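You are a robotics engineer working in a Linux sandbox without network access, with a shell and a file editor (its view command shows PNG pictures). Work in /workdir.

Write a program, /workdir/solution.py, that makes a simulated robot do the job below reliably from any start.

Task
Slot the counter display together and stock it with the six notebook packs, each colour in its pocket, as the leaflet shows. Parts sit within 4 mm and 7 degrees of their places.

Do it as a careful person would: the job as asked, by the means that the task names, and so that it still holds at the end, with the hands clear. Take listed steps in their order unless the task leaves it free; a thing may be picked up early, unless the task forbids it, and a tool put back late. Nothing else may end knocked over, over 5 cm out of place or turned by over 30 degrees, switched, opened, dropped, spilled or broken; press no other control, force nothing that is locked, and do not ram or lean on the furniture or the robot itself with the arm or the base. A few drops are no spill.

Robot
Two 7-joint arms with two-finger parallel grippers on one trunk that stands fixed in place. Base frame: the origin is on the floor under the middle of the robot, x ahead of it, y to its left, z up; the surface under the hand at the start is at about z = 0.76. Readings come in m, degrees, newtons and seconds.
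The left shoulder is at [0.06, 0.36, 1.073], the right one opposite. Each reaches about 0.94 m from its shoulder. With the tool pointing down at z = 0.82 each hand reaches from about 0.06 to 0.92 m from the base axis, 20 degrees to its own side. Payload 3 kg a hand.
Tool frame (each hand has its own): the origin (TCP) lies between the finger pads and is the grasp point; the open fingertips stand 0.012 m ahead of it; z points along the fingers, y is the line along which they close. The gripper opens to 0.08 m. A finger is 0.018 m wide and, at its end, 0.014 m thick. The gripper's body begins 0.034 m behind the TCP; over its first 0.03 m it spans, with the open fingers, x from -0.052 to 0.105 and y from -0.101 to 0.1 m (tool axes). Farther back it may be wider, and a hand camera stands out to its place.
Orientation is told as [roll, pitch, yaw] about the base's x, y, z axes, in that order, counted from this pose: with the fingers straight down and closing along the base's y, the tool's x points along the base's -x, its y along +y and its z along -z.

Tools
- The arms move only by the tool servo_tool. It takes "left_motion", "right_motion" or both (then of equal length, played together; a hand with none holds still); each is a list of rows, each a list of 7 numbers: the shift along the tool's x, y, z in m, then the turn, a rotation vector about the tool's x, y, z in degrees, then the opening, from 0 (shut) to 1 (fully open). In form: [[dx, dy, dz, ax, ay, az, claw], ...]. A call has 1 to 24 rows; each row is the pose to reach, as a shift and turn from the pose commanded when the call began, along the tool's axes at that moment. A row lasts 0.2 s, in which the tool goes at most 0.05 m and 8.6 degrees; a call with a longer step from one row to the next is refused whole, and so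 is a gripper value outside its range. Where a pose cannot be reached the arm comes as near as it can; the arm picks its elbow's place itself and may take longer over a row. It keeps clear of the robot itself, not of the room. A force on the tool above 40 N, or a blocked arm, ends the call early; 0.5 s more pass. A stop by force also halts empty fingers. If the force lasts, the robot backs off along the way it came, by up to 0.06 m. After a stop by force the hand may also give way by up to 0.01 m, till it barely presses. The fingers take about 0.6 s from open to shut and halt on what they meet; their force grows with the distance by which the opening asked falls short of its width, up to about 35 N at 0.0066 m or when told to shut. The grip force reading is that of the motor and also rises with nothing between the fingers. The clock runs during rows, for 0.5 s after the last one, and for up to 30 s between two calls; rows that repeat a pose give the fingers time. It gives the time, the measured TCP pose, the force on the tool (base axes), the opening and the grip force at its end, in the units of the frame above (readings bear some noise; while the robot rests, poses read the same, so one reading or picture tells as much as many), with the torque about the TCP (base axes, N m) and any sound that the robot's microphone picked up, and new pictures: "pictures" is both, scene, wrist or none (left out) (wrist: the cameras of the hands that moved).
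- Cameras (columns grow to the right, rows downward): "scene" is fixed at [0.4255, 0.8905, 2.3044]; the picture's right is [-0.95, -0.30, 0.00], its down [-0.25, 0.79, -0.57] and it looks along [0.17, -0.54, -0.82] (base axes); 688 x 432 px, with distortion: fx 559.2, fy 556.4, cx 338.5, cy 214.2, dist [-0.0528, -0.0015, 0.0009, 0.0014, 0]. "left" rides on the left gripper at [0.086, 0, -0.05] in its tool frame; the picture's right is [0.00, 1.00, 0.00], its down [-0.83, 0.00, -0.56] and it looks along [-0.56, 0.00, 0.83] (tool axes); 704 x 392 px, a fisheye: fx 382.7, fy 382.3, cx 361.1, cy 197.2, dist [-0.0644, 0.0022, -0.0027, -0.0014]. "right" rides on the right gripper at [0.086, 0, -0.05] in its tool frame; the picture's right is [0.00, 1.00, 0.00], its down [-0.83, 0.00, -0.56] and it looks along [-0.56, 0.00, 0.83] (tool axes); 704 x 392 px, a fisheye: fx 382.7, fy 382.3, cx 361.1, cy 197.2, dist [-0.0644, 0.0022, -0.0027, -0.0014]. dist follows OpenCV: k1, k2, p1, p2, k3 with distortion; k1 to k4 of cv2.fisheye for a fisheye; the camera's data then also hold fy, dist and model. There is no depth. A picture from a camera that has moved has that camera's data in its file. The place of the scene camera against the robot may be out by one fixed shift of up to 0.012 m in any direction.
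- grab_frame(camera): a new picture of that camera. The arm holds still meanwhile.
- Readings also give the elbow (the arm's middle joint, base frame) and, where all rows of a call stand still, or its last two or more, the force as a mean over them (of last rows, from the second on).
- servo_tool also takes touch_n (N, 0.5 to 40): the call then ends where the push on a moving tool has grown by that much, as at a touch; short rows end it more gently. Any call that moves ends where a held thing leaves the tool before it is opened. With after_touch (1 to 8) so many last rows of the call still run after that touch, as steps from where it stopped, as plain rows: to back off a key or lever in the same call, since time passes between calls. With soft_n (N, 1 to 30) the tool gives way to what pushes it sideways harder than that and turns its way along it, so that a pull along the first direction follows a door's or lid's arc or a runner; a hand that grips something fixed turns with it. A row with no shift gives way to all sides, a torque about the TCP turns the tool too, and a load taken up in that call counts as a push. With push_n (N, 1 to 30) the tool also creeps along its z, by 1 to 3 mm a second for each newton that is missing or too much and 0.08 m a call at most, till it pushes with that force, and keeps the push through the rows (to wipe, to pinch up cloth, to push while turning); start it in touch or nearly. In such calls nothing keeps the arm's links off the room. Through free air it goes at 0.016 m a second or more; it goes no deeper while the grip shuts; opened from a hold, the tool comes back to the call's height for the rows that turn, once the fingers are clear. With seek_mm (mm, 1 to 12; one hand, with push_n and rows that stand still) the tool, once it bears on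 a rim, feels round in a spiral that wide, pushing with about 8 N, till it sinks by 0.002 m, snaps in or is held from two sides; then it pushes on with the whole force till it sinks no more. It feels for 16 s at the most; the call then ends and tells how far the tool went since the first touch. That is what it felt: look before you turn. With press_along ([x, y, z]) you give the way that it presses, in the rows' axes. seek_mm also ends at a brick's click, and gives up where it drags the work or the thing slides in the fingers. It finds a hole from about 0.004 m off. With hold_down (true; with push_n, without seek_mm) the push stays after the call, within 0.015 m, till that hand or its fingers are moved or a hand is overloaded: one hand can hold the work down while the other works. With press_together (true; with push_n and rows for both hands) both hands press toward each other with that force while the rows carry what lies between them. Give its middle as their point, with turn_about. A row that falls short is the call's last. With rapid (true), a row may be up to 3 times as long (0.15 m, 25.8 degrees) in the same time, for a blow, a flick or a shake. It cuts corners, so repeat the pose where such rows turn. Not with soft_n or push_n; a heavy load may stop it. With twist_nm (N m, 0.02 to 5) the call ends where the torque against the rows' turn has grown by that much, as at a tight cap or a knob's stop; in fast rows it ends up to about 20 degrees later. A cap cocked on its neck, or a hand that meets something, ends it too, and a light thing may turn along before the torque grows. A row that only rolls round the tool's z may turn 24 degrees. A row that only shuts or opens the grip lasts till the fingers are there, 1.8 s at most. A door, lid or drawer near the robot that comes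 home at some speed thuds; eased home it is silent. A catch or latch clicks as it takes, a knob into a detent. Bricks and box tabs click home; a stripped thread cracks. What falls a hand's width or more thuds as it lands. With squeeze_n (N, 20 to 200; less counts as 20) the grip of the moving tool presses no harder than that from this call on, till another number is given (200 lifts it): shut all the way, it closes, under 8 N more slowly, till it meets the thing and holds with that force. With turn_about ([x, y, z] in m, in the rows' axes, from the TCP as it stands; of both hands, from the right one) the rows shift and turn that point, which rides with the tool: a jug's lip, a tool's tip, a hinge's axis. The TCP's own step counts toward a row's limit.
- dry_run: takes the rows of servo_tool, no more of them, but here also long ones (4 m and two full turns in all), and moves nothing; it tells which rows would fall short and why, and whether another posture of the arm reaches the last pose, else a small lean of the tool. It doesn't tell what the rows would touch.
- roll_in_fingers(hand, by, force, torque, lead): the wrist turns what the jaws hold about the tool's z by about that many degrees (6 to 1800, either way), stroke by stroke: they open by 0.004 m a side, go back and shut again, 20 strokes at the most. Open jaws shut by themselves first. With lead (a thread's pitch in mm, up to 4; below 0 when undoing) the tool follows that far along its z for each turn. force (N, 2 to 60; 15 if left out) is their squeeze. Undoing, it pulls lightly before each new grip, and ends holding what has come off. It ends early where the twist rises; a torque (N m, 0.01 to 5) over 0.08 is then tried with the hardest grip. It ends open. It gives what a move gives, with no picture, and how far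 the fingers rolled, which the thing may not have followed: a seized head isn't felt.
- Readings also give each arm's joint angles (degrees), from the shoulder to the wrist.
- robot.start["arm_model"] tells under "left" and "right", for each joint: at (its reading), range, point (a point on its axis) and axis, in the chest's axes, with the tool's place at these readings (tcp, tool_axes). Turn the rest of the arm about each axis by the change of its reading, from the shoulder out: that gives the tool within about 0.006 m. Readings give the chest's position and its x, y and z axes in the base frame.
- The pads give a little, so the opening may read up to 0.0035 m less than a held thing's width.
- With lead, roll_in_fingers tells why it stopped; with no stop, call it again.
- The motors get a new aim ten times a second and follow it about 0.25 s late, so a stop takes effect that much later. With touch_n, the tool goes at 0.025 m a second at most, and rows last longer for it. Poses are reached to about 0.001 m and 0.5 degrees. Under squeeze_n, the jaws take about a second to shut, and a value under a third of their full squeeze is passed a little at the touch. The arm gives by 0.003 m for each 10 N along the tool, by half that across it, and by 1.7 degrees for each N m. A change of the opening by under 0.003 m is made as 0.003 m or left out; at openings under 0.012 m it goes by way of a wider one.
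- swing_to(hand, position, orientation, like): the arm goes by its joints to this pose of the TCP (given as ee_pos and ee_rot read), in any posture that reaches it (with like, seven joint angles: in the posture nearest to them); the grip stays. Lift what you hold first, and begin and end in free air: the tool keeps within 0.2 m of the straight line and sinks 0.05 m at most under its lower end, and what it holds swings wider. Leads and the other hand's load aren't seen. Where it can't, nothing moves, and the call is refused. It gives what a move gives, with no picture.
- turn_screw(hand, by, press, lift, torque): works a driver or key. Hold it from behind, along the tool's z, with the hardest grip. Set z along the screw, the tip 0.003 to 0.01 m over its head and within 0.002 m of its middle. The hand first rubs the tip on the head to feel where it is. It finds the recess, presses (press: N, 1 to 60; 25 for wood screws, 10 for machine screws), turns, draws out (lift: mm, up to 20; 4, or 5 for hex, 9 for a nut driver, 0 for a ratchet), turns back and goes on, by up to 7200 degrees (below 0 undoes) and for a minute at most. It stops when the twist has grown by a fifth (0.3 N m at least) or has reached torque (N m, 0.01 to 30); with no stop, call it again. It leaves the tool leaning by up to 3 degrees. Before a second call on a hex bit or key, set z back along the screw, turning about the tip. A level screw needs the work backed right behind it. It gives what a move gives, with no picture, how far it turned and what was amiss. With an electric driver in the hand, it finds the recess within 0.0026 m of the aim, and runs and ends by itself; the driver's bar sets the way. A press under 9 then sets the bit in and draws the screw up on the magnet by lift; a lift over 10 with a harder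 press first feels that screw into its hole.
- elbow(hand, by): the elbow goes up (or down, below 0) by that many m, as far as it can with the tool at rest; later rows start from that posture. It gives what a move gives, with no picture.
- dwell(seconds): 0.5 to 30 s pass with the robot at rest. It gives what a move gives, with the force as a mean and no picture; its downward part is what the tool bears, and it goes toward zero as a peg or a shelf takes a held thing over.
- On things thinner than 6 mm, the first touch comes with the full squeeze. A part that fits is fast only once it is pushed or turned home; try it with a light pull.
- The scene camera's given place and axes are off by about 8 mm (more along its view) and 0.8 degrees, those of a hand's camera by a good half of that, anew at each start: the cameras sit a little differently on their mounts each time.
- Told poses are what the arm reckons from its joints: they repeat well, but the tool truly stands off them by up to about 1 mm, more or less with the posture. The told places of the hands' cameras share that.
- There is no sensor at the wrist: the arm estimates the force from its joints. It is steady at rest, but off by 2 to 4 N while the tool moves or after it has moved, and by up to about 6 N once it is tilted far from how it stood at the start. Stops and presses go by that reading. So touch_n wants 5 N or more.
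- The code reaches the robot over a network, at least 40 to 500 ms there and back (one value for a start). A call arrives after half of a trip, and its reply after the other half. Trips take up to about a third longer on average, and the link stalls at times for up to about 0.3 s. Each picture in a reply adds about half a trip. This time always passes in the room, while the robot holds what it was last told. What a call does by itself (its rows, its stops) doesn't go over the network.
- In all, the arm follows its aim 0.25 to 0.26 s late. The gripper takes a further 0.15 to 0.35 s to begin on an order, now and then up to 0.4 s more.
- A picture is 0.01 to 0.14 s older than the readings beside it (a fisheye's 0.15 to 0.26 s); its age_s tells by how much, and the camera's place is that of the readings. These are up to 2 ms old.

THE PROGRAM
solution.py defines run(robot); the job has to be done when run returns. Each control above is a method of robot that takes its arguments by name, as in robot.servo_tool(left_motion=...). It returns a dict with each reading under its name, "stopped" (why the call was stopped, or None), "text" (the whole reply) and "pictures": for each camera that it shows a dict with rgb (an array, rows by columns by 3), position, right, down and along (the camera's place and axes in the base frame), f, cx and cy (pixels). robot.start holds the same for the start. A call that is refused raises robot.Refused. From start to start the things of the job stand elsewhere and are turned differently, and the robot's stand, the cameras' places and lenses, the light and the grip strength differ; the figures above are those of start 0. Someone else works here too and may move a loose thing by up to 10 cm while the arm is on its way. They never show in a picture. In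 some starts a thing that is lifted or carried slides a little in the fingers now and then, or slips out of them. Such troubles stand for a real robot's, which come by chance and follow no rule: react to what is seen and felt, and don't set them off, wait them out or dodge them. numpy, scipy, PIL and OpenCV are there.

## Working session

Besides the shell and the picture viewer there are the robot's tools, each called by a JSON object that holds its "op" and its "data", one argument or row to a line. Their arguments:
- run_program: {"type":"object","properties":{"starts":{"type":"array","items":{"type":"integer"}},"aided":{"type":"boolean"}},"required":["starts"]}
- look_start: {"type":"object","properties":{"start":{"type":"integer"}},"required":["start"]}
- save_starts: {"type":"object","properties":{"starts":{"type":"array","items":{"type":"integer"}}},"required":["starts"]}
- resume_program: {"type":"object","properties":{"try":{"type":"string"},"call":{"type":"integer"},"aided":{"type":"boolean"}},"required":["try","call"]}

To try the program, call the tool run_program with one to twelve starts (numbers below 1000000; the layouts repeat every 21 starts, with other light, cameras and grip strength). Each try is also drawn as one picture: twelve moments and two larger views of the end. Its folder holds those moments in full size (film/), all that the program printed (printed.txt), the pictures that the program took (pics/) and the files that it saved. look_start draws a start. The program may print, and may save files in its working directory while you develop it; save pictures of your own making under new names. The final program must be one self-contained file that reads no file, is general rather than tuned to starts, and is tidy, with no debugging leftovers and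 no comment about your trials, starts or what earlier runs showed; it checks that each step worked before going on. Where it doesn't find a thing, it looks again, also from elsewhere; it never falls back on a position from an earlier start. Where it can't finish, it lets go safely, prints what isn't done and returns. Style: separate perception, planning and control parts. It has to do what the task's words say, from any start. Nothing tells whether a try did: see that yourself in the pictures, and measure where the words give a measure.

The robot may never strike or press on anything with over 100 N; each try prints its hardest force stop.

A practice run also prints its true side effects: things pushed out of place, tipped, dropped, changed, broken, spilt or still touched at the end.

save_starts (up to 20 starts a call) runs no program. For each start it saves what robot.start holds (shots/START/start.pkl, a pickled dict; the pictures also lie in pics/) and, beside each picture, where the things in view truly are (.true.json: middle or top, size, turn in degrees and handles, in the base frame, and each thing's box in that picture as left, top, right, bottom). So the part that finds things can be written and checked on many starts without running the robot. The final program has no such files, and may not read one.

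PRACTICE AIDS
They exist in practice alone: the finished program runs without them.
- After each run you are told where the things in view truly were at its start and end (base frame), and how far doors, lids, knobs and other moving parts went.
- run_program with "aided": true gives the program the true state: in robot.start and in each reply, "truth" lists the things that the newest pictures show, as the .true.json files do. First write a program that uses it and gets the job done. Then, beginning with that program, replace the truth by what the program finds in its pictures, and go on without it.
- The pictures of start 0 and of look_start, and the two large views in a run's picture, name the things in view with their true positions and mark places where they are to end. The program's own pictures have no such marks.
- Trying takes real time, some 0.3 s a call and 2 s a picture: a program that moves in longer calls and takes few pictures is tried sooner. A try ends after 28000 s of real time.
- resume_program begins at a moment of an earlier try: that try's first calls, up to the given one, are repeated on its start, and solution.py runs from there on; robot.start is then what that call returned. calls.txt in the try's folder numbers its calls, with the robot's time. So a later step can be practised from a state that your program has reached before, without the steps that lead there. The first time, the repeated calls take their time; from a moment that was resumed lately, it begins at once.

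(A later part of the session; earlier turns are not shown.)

```bash
cd /workdir && cat src/bc_table.py; grep -n "TABLE\b" src/*.py | cut -c1-150; cat dev/x_drop2.py; grep -h "FOUND.*pack\|FOUND.*board" runs/0{3,4,5,6}*/log.txt | grep -v NOT | cut -c15-110 | sort -u | awk '{k=$2 $3 int(substr($5,2)/10); if(!(k in s)){s[k]=1; print}}' | head -40; head -3 runs/050_start13/log.txt | cut -c1-200; ls runs/0{40,61}_start13/*.pkl
```

```text
# ---- What the pictures have shown so far

GOOD_FIT = 0.5


def laid_flat(body, others):
    """The body's pose with a face flat on the table, if it is close to that or has nothing to lean on."""
    place, middle = come_to_rest(body.shape, body.pose), pose(body.shape.middle)
    distance, angle = gap_between(place @ middle, body.pose @ middle)
    return place if distance < 0.003 and angle < 4 or room_for(body, body.pose, others)[0] > 0.006 else None


def fit_leaning(views, rack, scene):
    """Fits a rack by its own edges, and then how each of its parts leans in it."""
    base, found = rack[0], rack[0].pose
    search(views, [base], scene, pose(base.middle), [0.006, 0.006, 0, 0, 0, 1], budget=1000)
    refine(views, [base], scene, [on_table([base])], (2.5, 2))
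    move_bodies(rack[1:], base.pose @ inverse(found))
    for part in rack[1:]:
        fits = []
        leaning = [stood_up(part.pose) @ pose(roll=share * MOST_LEAN[base.kind]) for share in (0, -0.5, 0.5, -1, 1)]
        for part.pose in (part.pose, *leaning):
            refine(views, [part], scene, [Freedom([part], [0.0005, 0.0002, 0, 0.5, 0, 0.2], part.pose)], (4, 2))
            fits.append((support(views, [part], scene) + 0.04 * (not fits), part.pose))
        part.pose = max(fits, key=lambda fit: fit[0])[1]


def fit_shifted(views, body, others):
    """A plain block that was moved along its edges still fits by halves where it was."""
    before, fit = body.pose, support(views, [body], others)
    if fit < 0.75:
        shifts = itertools.product((-0.06, 0, 0.06), repeat=2)
        hunt(views, [body], others, [pose((x, y, 0)) @ before for x, y in shifts], 0.03, 12)
        if support(views, [body], others) < max(fit + 0.12, 0.65) or room_for(body, body.pose, others)[0] < -0.003:
            body.pose = before


class Table:
    """What stands where. A group is a thing on the table, followed by the parts that it holds."""

    def __init__(self):
        self.mounts = {hand: np.eye(4) for hand in HANDS}
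        self.slack = 0.002              # how far off the cameras' places may be, even with the mounts
        self.display = loaded("plinth")
        self.racks = [loaded("board rack", BOARD_RACK), loaded("pack rack", PACK_RACK),
                      loaded("post stand", POST_STAND)]
        self.loose, self.lost = [], []

    @property
    def groups(self):
        return [self.display, *self.racks, *self.loose]

    @property
    def racked(self):
        return [body for rack in self.racks for body in rack]

    def scene(self, without=()):
        return [body for group in self.groups for body in group if body not in without]

    def group_of(self, body):
        return next(group for group in self.groups if body in group)

    def remove(self, body):
        self.group_of(body).remove(body)
        self.loose = [group for group in self.loose if group]

    def lose(self, part):
        if part in self.scene():
            self.remove(part)
        if part not in self.lost:
            self.lost.append(part)

    def read(self, views):
        """Finds the whole kit. Returns the name of something that it could not find, if any."""
        scene = []
        for group in [self.display, *self.racks]:
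            find(views, group, scene)
            scene += group
            if support(views, group, scene) < 0.7 * GOOD_FIT:
                return group[0].kind
        self.loose = []
        self.calibrate(views, self.groups)
        wanted = ["low riser", "tall riser"] * 2
        while wanted:
            riser = find_loose(views, set(wanted), self.scene())
            if riser is None:
                return wanted[0]
            wanted.remove(riser.kind)
            self.loose.append([riser])
        self.calibrate(views, self.groups)
        packs = self.racks[1][1:]
        for pack, colour in zip(packs, pack_colours(views, packs, self.scene())):
            pack.name = f"{colour} pack"
        return None

    def calibrate(self, views, groups):
        """Finds how each camera truly sits on its hand, from its views of things of known shape.
        Tells how well they fit."""
        bodies, mounts = [body for group in groups for body in group], {}
        for hand in HANDS:
            mounts[hand] = Freedom([view for view in views if view.hand == hand], [0.003, 0.003, 0.008] + [0.4] * 3)
            mounts[hand].moved = pose_step(self.mounts[hand])
        for view in views:
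            view.pose = view.told @ self.mounts[view.hand]
        refine(views, bodies, self.scene(), [*mounts.values(), *map(on_table, groups), *unsteady(views)],
               (18, 13, 9, 6, 4, 2.5, 2))
        self.mounts = {hand: step_pose(freedom.moved) for hand, freedom in mounts.items()}
        return support(views, bodies, self.scene())

    def confirm(self, views, group, span=0.012, held=()):
        """Looks for a group near where it was. Tells whether it is there."""
        flat = laid_flat(group[0], self.scene(without=group))
        scene, before = [*self.scene(), *held], [body.pose for body in group]
        if flat is not None:
            place_bodies(group, flat)
        search(views, group, scene, pose(group[0].middle), [span, span, 0, 0, 0, 300 * span], budget=1500)
        freedom = on_table(group) if flat is not None else Freedom(group, [0.003, 0.003, 0.001, 1, 1, 3], pose(group[0].middle))
        refine(views, group, scene, [freedom, *unsteady(views, self.slack, 200 * self.slack)])
        if group[0].kind in MOST_LEAN:
            fit_leaning(views, group, scene)
        if len(group) == 1 and flat is not None:
            fit_shifted(views, group[0], [body for body in scene if body is not group[0]])
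        if support(views, group, scene) >= GOOD_FIT:
            return True
        for body, place in zip(group, before):
            body.pose = place
        return False

    def track(self, views, group, start):
        """Looks for a group that was slid, all along its way from the start to where it should be."""
        end = group[0].pose
        distance, angle = gap_between(start, end)
        shares = np.linspace(0, 1, 2 + int(max(distance / 0.035, angle / 14)))
        hunt(views, group, self.scene(without=group), [blend(start, end, share) for share in shares], 0.025, 8)

    def find_again(self, views, group):
        """Looks far and wide for a rack or the display, when it is no longer where it was."""
        before, others = group[0].pose, self.scene(without=group)
        starts = [before @ pose((x, y, 0), yaw) for x, y, yaw in
                  itertools.product((-0.08, 0, 0.08), (-0.08, 0, 0.08), (-30, 0, 30))]
        for look in (lambda: hunt(views, group, others, starts, 0.04, 15), lambda: find(views, group, others)):
            look()
            if support(views, group, self.scene()) >= GOOD_FIT:
                return True
            place_bodies(group, before)
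        return False

    def find_lost(self, views, part, near):
        """Looks for a lost part in any pose, once the things round it are made sure of."""
        for group in self.groups:
            if np.linalg.norm((group[0].middle - near)[:2]) < 0.3:
                self.confirm(views, group, 0.006)
        if not find_fallen(views, part, self.scene(), near):
            return False
        part.snags, part.fallen = [], True
        self.lost.remove(part)
        self.loose.append([part])
        self.confirm(views, [part], 0.004)
        return True

    def measure_part(self, views, part, spread, spans, least=1.2 * GOOD_FIT):
        """Fits one part on its own, beside the group that it stands in."""
        before = part.pose
        fit = fit_near(views, part, [], self.scene(), before, spans, lambda: [Freedom([part], spread, part.pose)])
        if fit < least:
            part.pose = before
        return part.pose is not before

    def measure_racked(self, views, part):
        return self.measure_part(views, part, [0.001, 0.0007, 0, 0.5, 0, 0.5], (0.004, 0, 0, 0, 0, 0), 0.8 * GOOD_FIT)

    def measure_fitted(self, views, part):
        """A post has hardly any play in its hole, but enough to lean."""
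        if part.kind == "post":
            return self.measure_part(views, part, [0.0003, 0.0003, 0.0003, 1, 1, 0.5], (0, 0, 0, 3, 3, 0))
        return self.measure_part(views, part, [0.002, 0.001, 0.0005, 1, 0.5, 0.5], (0.003, 0.002, 0, 0, 0, 2))

    def measure_held(self, views, part, tool):
        """Fits a held part and the display at once; the first view is that of the holding hand.
        A post shows too little of its ends to tell how high it is held."""
        frame, ends = pose(tool[:3, 3]), part.kind != "post"
        frame[:3, :3] = Rotation.align_vectors([tool[:3, 1], EZ], [EY, EZ], [100, 1])[0].as_matrix()

        def freedoms():
            return [Freedom([part], [0.001 + 0.002 * ends, 0.0004, 0.003 * ends, 0.1, 3, 0.1], frame),
                    Freedom(self.display, [0.002, 0.002, 0.001, 0.15, 0.15, 0.5], self.display[0].pose),
                    *unsteady(views[1:], 0.001, 0.3)]

        return any(fit_near(views, part, self.display, [*self.scene(), part], frame,
                            scale * np.array([0.02 * ends, 0, 0.028 * ends, 0, 12, 0]), freedoms) >= 0.8 * GOOD_FIT
                   for scale in (1, 2.5))

    def measure_offered(self, views, part, tool):
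        """Fits a part that one hand offers to the other; it may have slid between the pads."""
        return any(fit_near(views, part, [], [*self.scene(), part], tool, scale * np.array([0.015, 0, 0.02, 0, 12, 0]),
                            lambda: [Freedom([part], [0.003, 0.001, 0.003, 1, 3, 1], tool), *unsteady(views[1:], 0.001, 0.3)])
                   >= 0.8 * GOOD_FIT for scale in (1, 2.5))

    def sits(self, part, place):
        """Whether the part is in that place on the plinth, with both its ends."""
        seat, ends = turned_like(part, self.display[0].pose @ place), part.shape.ends + part.shape.middle
        distance = np.linalg.norm(apply(seat, ends) - apply(part.pose, ends), axis=1).max()
        return distance < (0.008 if part.kind == "post" else 0.0045) and gap_between(seat, part.pose)[1] < 6
src/a_model.py:361:TABLE = Body("table", pose((0, 0, TABLE_Z)), Shape().fill([0.3, -1.5, -0.1], [1.5, 1.5, 0]))
src/bb_search.py:22:        self.depth = self.depth_of(rays[coarse], [*scene, TABLE], 0.0)
src/bb_search.py:259:        room, fit = room_for(part, part.pose, [*scene, TABLE])[0], support(views, [part], scene)
src/c_planning.py:154:    floor, scene = max(start[2, 3], goal[2, 3]), [*scene, TABLE]
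src/c_planning.py:330:    options = with_room(in_reach(options, place), place, [*scene, TABLE], backs, least, least + 0.006)
src/c_planning.py:335:            rooms = [arm_room(hand, backed_off(tools, back), [*scene, TABLE]) for back in {0, max(backs)}]
src/c_planning.py:481:        places = places[clearance(movers, places, [*scene, TABLE]) >= 0.05]

_rng = np.random.default_rng(_CFG.get('seed', 0))
_ins, _trv = Job.insert, Arms.travel
def _drop_insert(s, hand, place):
    i = 20 - len(s.steps_left()) if len(s.steps) == 20 else [x.name + str(x.place[:3, 3]) for x in leaflet()].index(s.steps_left()[0].name + str(s.steps_left()[0].place[:3, 3]))
    if i in _CFG['drops']:
        _CFG['drops'].remove(i); _S['drop'] = hand
    return _ins(s, hand, place)
def _drop_travel(a, hand, path):
    if _S.get('drop') != hand: return _trv(a, hand, path)
    _S['drop'] = None
    xy = np.array([p[:2, 3] for p in path]); moving = np.flatnonzero(np.linalg.norm(xy - xy[0], axis=1) > 0.01)
    k = int(_rng.integers(max(0, moving[0] - 1) if len(moving) else 0, len(path) - 1))
    path = path[:a.ROWS]; k = min(k, len(path) - 1); path = path + path[-1:] * max(0, min(k + 5, 24) - len(path))
    claw = a.claw[hand]; w = min(1, a.opening(hand) / 0.08 + 0.12)
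    _log('TESTDROP', _S['job'].held[hand].part.name, 'row', k, 'of', len(path), _fmt(path[k] @ DOWN))
    motion = [[*pose_step(inverse(a.aim[hand]) @ p).tolist(), w if k - 1 <= j < k + 3 else claw] for j, p in enumerate(path)]
    a.robot.servo_tool(**{hand + '_motion': motion})
    a.state = a.robot.servo_tool(**{hand + '_motion': [[0, 0, 0, 0, 0, 0, claw]] * 3})
    a.aim[hand] = a.tool(hand)
    a.follow({hand: [a.aim[hand]]})
    return _trv(a, hand, leg(hand, a.aim[hand], path[-1]))
Job.insert, Arms.travel = _drop_insert, _drop_travel
  FOUND blue pack 4 (560.4 -257.0 772.9 | 90.31 -0.97 -35.07) rel (258.8 24.7 12.9 | 90.31 -0.97
  FOUND blue pack 4 (718.7 -318.7 766.9 | 0.40 -0.07 -92.10) rel (370.6 196.0 6.9 | 0.40 -0.07 -
  FOUND low board 4 (622.9 367.4 765.8 | -0.23 0.00 -89.53) rel (-315.2 104.6 5.8 | -0.23 0.00 -
  FOUND low board 4 (728.1 -10.1 762.2 | 88.31 -0.10 -100.27) rel (16.6 200.9 2.2 | 88.31 -0.10 
  FOUND pink pack 4 (566.5 -26.9 845.5 | 0.53 -0.19 -88.55) rel (-53.7 28.8 85.5 | 0.53 -0.19 2.
  FOUND pink pack 4 (750.9 -201.5 799.8 | 90.21 -0.07 -95.19) rel (247.8 213.8 39.8 | 90.21 -0.0
  FOUND price board 4 (465.5 461.5 765.7 | -95.25 -0.31 -167.25) rel (-463.7 -47.3 5.7 | -95.25 
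  FOUND price board 4 (495.4 102.5 811.3 | 0.80 -23.46 -92.38) rel (-163.1 -28.0 51.3 | 0.80 -23
  FOUND price board 4 (531.9 284.1 765.6 | -0.19 0.00 -95.55) rel (-343.3 22.9 5.6 | -0.19 0.00 
  FOUND purple pack 4 (611.1 -282.0 800.3 | -89.99 0.43 -147.79) rel (222.8 94.2 40.3 | -89.99 0
  FOUND red pack 4 (485.8 -297.2 775.0 | 90.00 0.00 -11.24) rel (333.8 -252.8 15.0 | 90.00 -0.00
  FOUND red pack 4 (537.8 -358.1 775.0 | 90.00 0.00 -32.22) rel (394.5 -199.7 15.0 | 90.00 -0.00
  FOUND red pack 4 (542.0 -346.4 775.0 | 90.00 0.00 -45.47) rel (382.7 -195.7 15.0 | 90.00 -0.00
  FOUND red pack 4 (550.3 -344.0 775.0 | 90.00 0.00 -44.30) rel (380.2 -187.5 15.0 | 90.00 -0.00
  FOUND red pack 4 (798.1 -30.5 775.1 | 90.51 0.68 4.13) rel (37.9 270.3 15.1 | 90.51 0.68 92.28
[  43  109.7]    . servo_tool {}  l [0.3787 0.5699 1.0598] F[-0.7, -1.8, -0.2] w0.08
[  44  111.8]    . servo_tool {}  r [ 0.4416 -0.4211  0.9906] F[3.1, 0.8, 1.4] w0.0796
[  45  111.8]   confirm pack True (-1.35 -0.00 -0.25 | -0.00 0.13 0.00) sup 0.80
runs/040_start13/state_0000_survey.pkl
runs/061_start13/state_0052_lost.pkl
```

```bash
cd /workdir && grep -o "'call': [0-9]*, 'skip': '[a-z_]*'" runs/050_start13/solution.py runs/061_start13/solution.py; head -3 runs/050_start13/calls.txt | cut -c1-200; ls runs/*_start13/*0042* ; cut -c1-200 runs/061_start13/log.txt | head -20; sed -n 176,235p src/b_perception.py; sed -n 290,420p src/b_perception.py; sed -n 205,280p src/bb_search.py
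```

```text
runs/050_start13/solution.py:'call': 42, 'skip': 'fit'
runs/061_start13/solution.py:'call': 42, 'skip': 'fit'
1 1.0 s servo_tool
2 2.2 s servo_tool
3 5.5 s servo_tool
runs/042_start13/o0042_001_lost_red_pack.jpg
runs/042_start13/state_0042_lost.pkl
[  42  104.2]  drag pack right 15 (484.2 -379.8 801.5 | 0.00 0.00 0.00) (429.2 -229.8 801.5 | 0.00 0.00 0.00)
[  47  118.8]    . servo_tool {'touch_n': 6} STOP row 10 (right hand): touch r [ 0.4846 -0.3806  0.8021] F[1.9, 0.8, 2.1] w0.0
[  47  118.8]   lower 16.0 left 8.1
[  48  123.0]    . servo_tool {'push_n': 16, 'press_along': [-2.117582368135751e-22, -0.0017453283658983088, 0.9999984769132877]}  r [ 0.4328 -0.2308  0.802 ] F[5.3, -6.1, 16.4] w0.0
[  48  123.0]   expected (491.4 -197.0 775.0 | 90.00 0.00 -45.18)
[  52  128.4]   confirm pack True (-0.26 4.58 -1.32 | 0.00 -0.02 0.00) sup 0.81
[  52  128.4]  dragged to (489.6 -196.8 775.0 | 90.00 -0.00 -45.31)
[  58  138.7] DEV STOP
[  58  138.7] end; cpu 1
        keep = np.flatnonzero(keep)
        if len(keep) > most:
            keep = keep[np.linspace(0, len(keep) - 1, most).astype(int)]
        self.local, self.directions = edges[keep, 0], edges[keep, 1]
        self.normals, self.rim = normals[keep], rim[keep]

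    def __len__(self):
        return len(self.local)

    @property
    def points(self):
        return apply(self.body.pose, self.local)

    def match(self, reach):
        """Looks across the edge for it: the pixels found, and how clear each is."""
        view, normals = self.view, self.normals
        pixels = view.project(self.points)
        offsets = np.arange(-reach - 1, reach + 1.01, 0.5)
        line = pixels[:, None] + offsets[:, None] * normals[:, None]
        profile = 0
        for side in (-1.5, 0, 1.5):
            at = (line + side * normals[:, None, ::-1] * (1, -1)).astype(np.float32)
            profile = profile + cv2.remap(view.image, at[..., 0], at[..., 1], cv2.INTER_CUBIC,
                                          borderMode=cv2.BORDER_REPLICATE) / 3
        slope = np.linalg.norm(profile[:, 2:] - profile[:, :-2], axis=2)
        before, at, after = slope[:, :-2], slope[:, 1:-1], slope[:, 2:]
        offsets, line = offsets[2:-2], line[:, 2:-2]
        merit = np.where((at >= before) & (at > after), at / (at + 10), 0)
        merit = merit * np.exp(-(offsets / reach) ** 2)
        if self.body.colour != "white":
            colour, out = view.colour_map(self.body.colour), 2 * normals[:, None]
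            contrast = view.read(colour, line - out) - view.read(colour, line + out)
            merit = merit * np.where(self.rim[:, None], 1 + 0.8 * contrast, 1)
        pick = np.arange(len(self)), merit.argmax(1)
        bend = np.minimum(before[pick] - 2 * at[pick] + after[pick], -1e-6)
        offset = offsets[pick[1]] + np.clip(0.25 * (before[pick] - after[pick]) / bend, -0.5, 0.5)
        clear = np.where(merit[pick] > 0, np.clip((at[pick] - 2.5) / 7, 0, 1), 0)
        return pixels + offset[:, None] * normals, clear

    def edginess(self, pixels, blur=0.0):
        """How much of an edge that runs the expected way the picture shows at those pixels."""
        return self.view.read(self.view.edge_maps(blur), pixels, direction_bins(self.normals))

    def borne_out(self):
        found, _ = self.match(2.5)
        miss = np.linalg.norm(found - self.view.project(self.points), axis=1)
        return (miss < 1.3) & (self.edginess(found) > 0.25)


def outlines(views, bodies, scene, most=400):
    found = (Outline(view, body, scene, most) for view in views for body in bodies)
    return [outline for outline in found if len(outline)]


def support(views, bodies, scene):
    """The share of the expected edge points that the pictures bear out."""
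    good = total = 0
    for outline in outlines(views, bodies, scene):
        good, total = good + outline.borne_out().sum(), total + len(outline)
    return good / (total + 5)
    return float(scores[best[0]])


class Freedom:
    """Six unknowns of a fit: bodies move together in a frame, or views each in their own.
    The spread says how far along and about each axis they are expected to move."""

    def __init__(self, members, spread, frame=None):
        self.members, self.frame, self.moved = list(members), frame, np.zeros(6)
        self.spread = np.maximum(np.asarray(spread, float), [1e-6] * 3 + [1e-4] * 3)

    def slopes(self, line, points, gradient):
        """How the points' distances across their edges change with the six unknowns."""
        if line.body in self.members:
            frame, sign = self.frame, 1
        elif line.view in self.members:
            frame, sign = line.view.pose, -1
        else:
            return np.zeros((len(points), 6))
        turning = np.cross(points - frame[:3, 3], gradient) * np.pi / 180
        return sign * np.hstack([gradient @ frame[:3, :3], turning @ frame[:3, :3]])

    def move(self, step):
        self.moved += step
        if self.frame is None:
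            for view in self.members:
                view.pose = view.pose @ step_pose(step)
        else:
            move_bodies(self.members, self.frame @ step_pose(step) @ inverse(self.frame))
            self.frame = rigid(self.frame @ step_pose(step))


def refine(views, bodies, scene, freedoms, reaches=(4, 2.5, 2)):
    """Robust least squares on the distances between expected and seen edges.
    Returns the spread that is left in each freedom's unknowns."""
    spread = np.concatenate([freedom.spread for freedom in freedoms])
    normal = np.eye(len(spread))
    for reach in reaches:
        lines = outlines(views, bodies, scene)
        matches = [line.match(reach) for line in lines]
        for _ in range(3):
            normal = np.eye(len(spread))
            pull = -np.concatenate([freedom.moved for freedom in freedoms]) / spread
            for line, (found, clear) in zip(lines, matches):
                points = line.points
                pixels = line.view.project(points + np.vstack([np.zeros(3), np.eye(3) * 1e-5])[:, None])
                gradient = ((pixels[1:] - pixels[0]) * line.normals).sum(2).T * 1e5
                miss = ((found - pixels[0]) * line.normals).sum(1)
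                slopes = np.hstack([f.slopes(line, points, gradient) for f in freedoms]) * spread
                weight = clear / (1 + (miss / (0.3 * reach)) ** 2)
                normal += slopes.T @ (slopes * weight[:, None])
                pull += slopes.T @ (weight * miss)
            step = np.linalg.solve(normal, pull) * spread
            for freedom, part in zip(freedoms, step.reshape(-1, 6)):
                freedom.move(part)
    return (np.sqrt(np.diag(np.linalg.inv(normal))) * spread).reshape(-1, 6)


def fit_near(views, part, beside, scene, frame, spans, freedoms):
    """Refines a part, with the bodies beside it, from where it should be and from the best place
    within the spans. The second has to fit clearly better. Returns the support of the chosen fit."""
    movable = [part, *beside, *views]
    start, fits = [thing.pose for thing in movable], []
    for searching in (False, True):
        for thing, place in zip(movable, start):
            thing.pose = place
        if searching:
            search(views, [part], scene, frame, spans, budget=2500)
        refine(views, [part, *beside], scene, freedoms())
        fits.append((support(views, [part], scene) + 0.06 * (not searching), [thing.pose for thing in movable]))
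    fit, places = max(fits, key=lambda result: result[0])
    for thing, place in zip(movable, places):
        thing.pose = place
    return fit


def on_table(bodies, shift=0.02, turn=10.0):
    """The freedom of bodies that stand on the table with the first of them."""
    return Freedom(bodies, [shift, shift, 0, 0, 0, turn], pose(bodies[0].middle))


def unsteady(views, shift=0.0005, turn=0.1):
    """The freedoms of cameras that truly stand a little off their told places."""
    return [Freedom([view], [shift] * 3 + [turn] * 3) for view in views]


def colour_peaks(views, colour, heights, blur, scene, most):
    """Places on the table over which the views show that colour at those heights."""
    cell = 0.005
    x, y = np.meshgrid(np.arange(*WORK_AREA[0], cell), np.arange(*WORK_AREA[1], cell), indexing="ij")
    total, count = np.zeros(x.size), np.zeros(x.size)
    for view, height in itertools.product(views, heights):
        points = np.stack([x.ravel(), y.ravel(), np.full(x.size, TABLE_Z + height)], -1)
        seen = in_sight(view, points, [])
        shown = seen * view.read(view.colour_map(colour), view.project(points))
        lit = np.flatnonzero(shown > 0.1)
        beyond = view.pose[:3, 3] + 1.5 * unit(points[lit] - view.pose[:3, 3])
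        for body in scene:
            explained = lit[hidden(view.pose[:3, 3], beyond, body, 0.004)]
            seen[explained], shown[explained] = False, 0
        total, count = total + shown, count + seen
    level = total / np.maximum(count, 0.5 + len(heights) / 2)
    level = cv2.GaussianBlur(level.reshape(x.shape), (0, 0), blur / cell)
    peaks = []
    while len(peaks) < most and level.max() > 0.12:
        at = np.unravel_index(level.argmax(), level.shape)
        peaks.append(np.array([x[at], y[at], TABLE_Z]))
        level[np.hypot(x - x[at], y - y[at]) < 0.02 + 2 * blur] = 0
    return peaks


def hunt(views, bodies, scene, starts, shift, turn):
    """Tries the first body, with the others on it, near each start pose and leaves it at the best."""
    def search_from(start, spans, **options):
        place_bodies(bodies, start)
        level = pose(bodies[0].middle, yaw_of(start))
        return search(views, bodies, [*scene, *bodies], level, spans, **options), bodies[0].pose

    found = [search_from(start, [shift, shift, 0, 0, 0, turn], budget=600, finest=5.0) for start in starts]
    found.sort(key=lambda result: -result[0])
    found = [search_from(start, [0.01, 0.01, 0, 0, 0, 5], budget=600) for _, start in found[:5]]
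    if not found:
        return 0.0
    score, best = max(found, key=lambda result: result[0])
    place_bodies(bodies, best)
    refine(views, bodies, [*scene, *bodies], [on_table(bodies), *unsteady(views, 0.001, 0.2)])
    return score


def find(views, bodies, scene):
    """Looks for a thing that stands on the table, with what it holds, by its colour and then by
    return found


def colours_of(part):
    if part.kind == "pack":
        return "white", part.name.split()[0]
    return (part.colour, "red") if part.kind in PRINTED else (part.colour,)


def print_shown(views, part, scene):
    """How much redder the part is where its front bears red words than on the rest of its faces."""
    levels = []
    for view in views:
        front = apply(inverse(part.pose), view.pose[:3, 3])[1] < 0
        face = [[x, (-1 if front else 1) * 0.0021, z * part.shape.size[2]]
                for x in np.linspace(-0.1, 0.1, 40) for z in np.linspace(0.4, 0.65, 6)]
        points = apply(part.pose, face)
        seen = in_sight(view, points, scene, part)
        words = front & (np.array(face)[seen, 0] > PRINTED[part.kind])
        levels.extend(np.where(words, 1, -1) * view.read(view.colour_map("red"), view.project(points[seen])))
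    return np.sum(levels) / (len(levels) + 20)


def slot_shown(views, post, scene):
    """How many more points on the edges of a post's slot the views bear out than chance would."""
    slot = np.array([0, 0, POST_LENGTH - POST_SLOT / 2])
    return sum(np.sum(outline.borne_out() - 0.45, where=np.all(np.abs(outline.local - slot) < (0.004, 1, POST_SLOT / 2), axis=1))
               for outline in outlines(views, [post], scene))


def right_way_round(views, part, scene, last):
    """Of the poses in which the part has the same outline, the one that its print or its slot and its
    last pose speak for. A riser has no top or front of its own."""
    place, merits, turns = part.pose, [], same_outline(part.shape)
    if part.kind == "post":
        turns = [turn @ pose(yaw=yaw) for turn in half_turns(part.shape) for yaw in (0, 90)]
    for turn in turns:
        part.pose = place @ turn
        merit = part.pose[:3, 0] @ last[:3, 0]
        if part.kind == "post":
            merit += part.pose[:3, 2] @ last[:3, 2] + slot_shown(views, part, scene)
        elif part.kind in PRINTED:
            merit += 30 * print_shown(views, part, scene)
        merits.append(merit + (4 if "riser" in part.kind else 0.1) * part.pose[2, 2])
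    return place @ turns[int(np.argmax(merits))]


def find_fallen(views, part, scene, near):
    """Looks for a part in any pose, near that point or in one of its homes. Tells whether it was found."""
    sketches, fits, last = [Sketch(view, scene, colours_of(part)) for view in views], [], part.pose
    middle = pose(part.shape.middle)
    for part.pose in [*part.homes, *likely_poses(sketches, part.shape, near, 8)]:
        refine(views, [part], scene, [Freedom([part], [0.004] * 3 + [4] * 3, part.pose @ middle)], (5, 3, 2))
        drawn = sum(sketch.score(part.shape.edges, part.pose[None])[0] for sketch in sketches) / len(views)
        room, fit = room_for(part, part.pose, [*scene, TABLE])[0], support(views, [part], scene)
        fits.append((fit + drawn - 50 * max(0, abs(room) - 0.0025), part.pose))
    merit, part.pose = max(fits, key=lambda result: result[0], default=(0, last))
    part.pose = right_way_round(views, part, scene, last) if merit >= FALLEN_FIT else last
    return merit >= FALLEN_FIT
```

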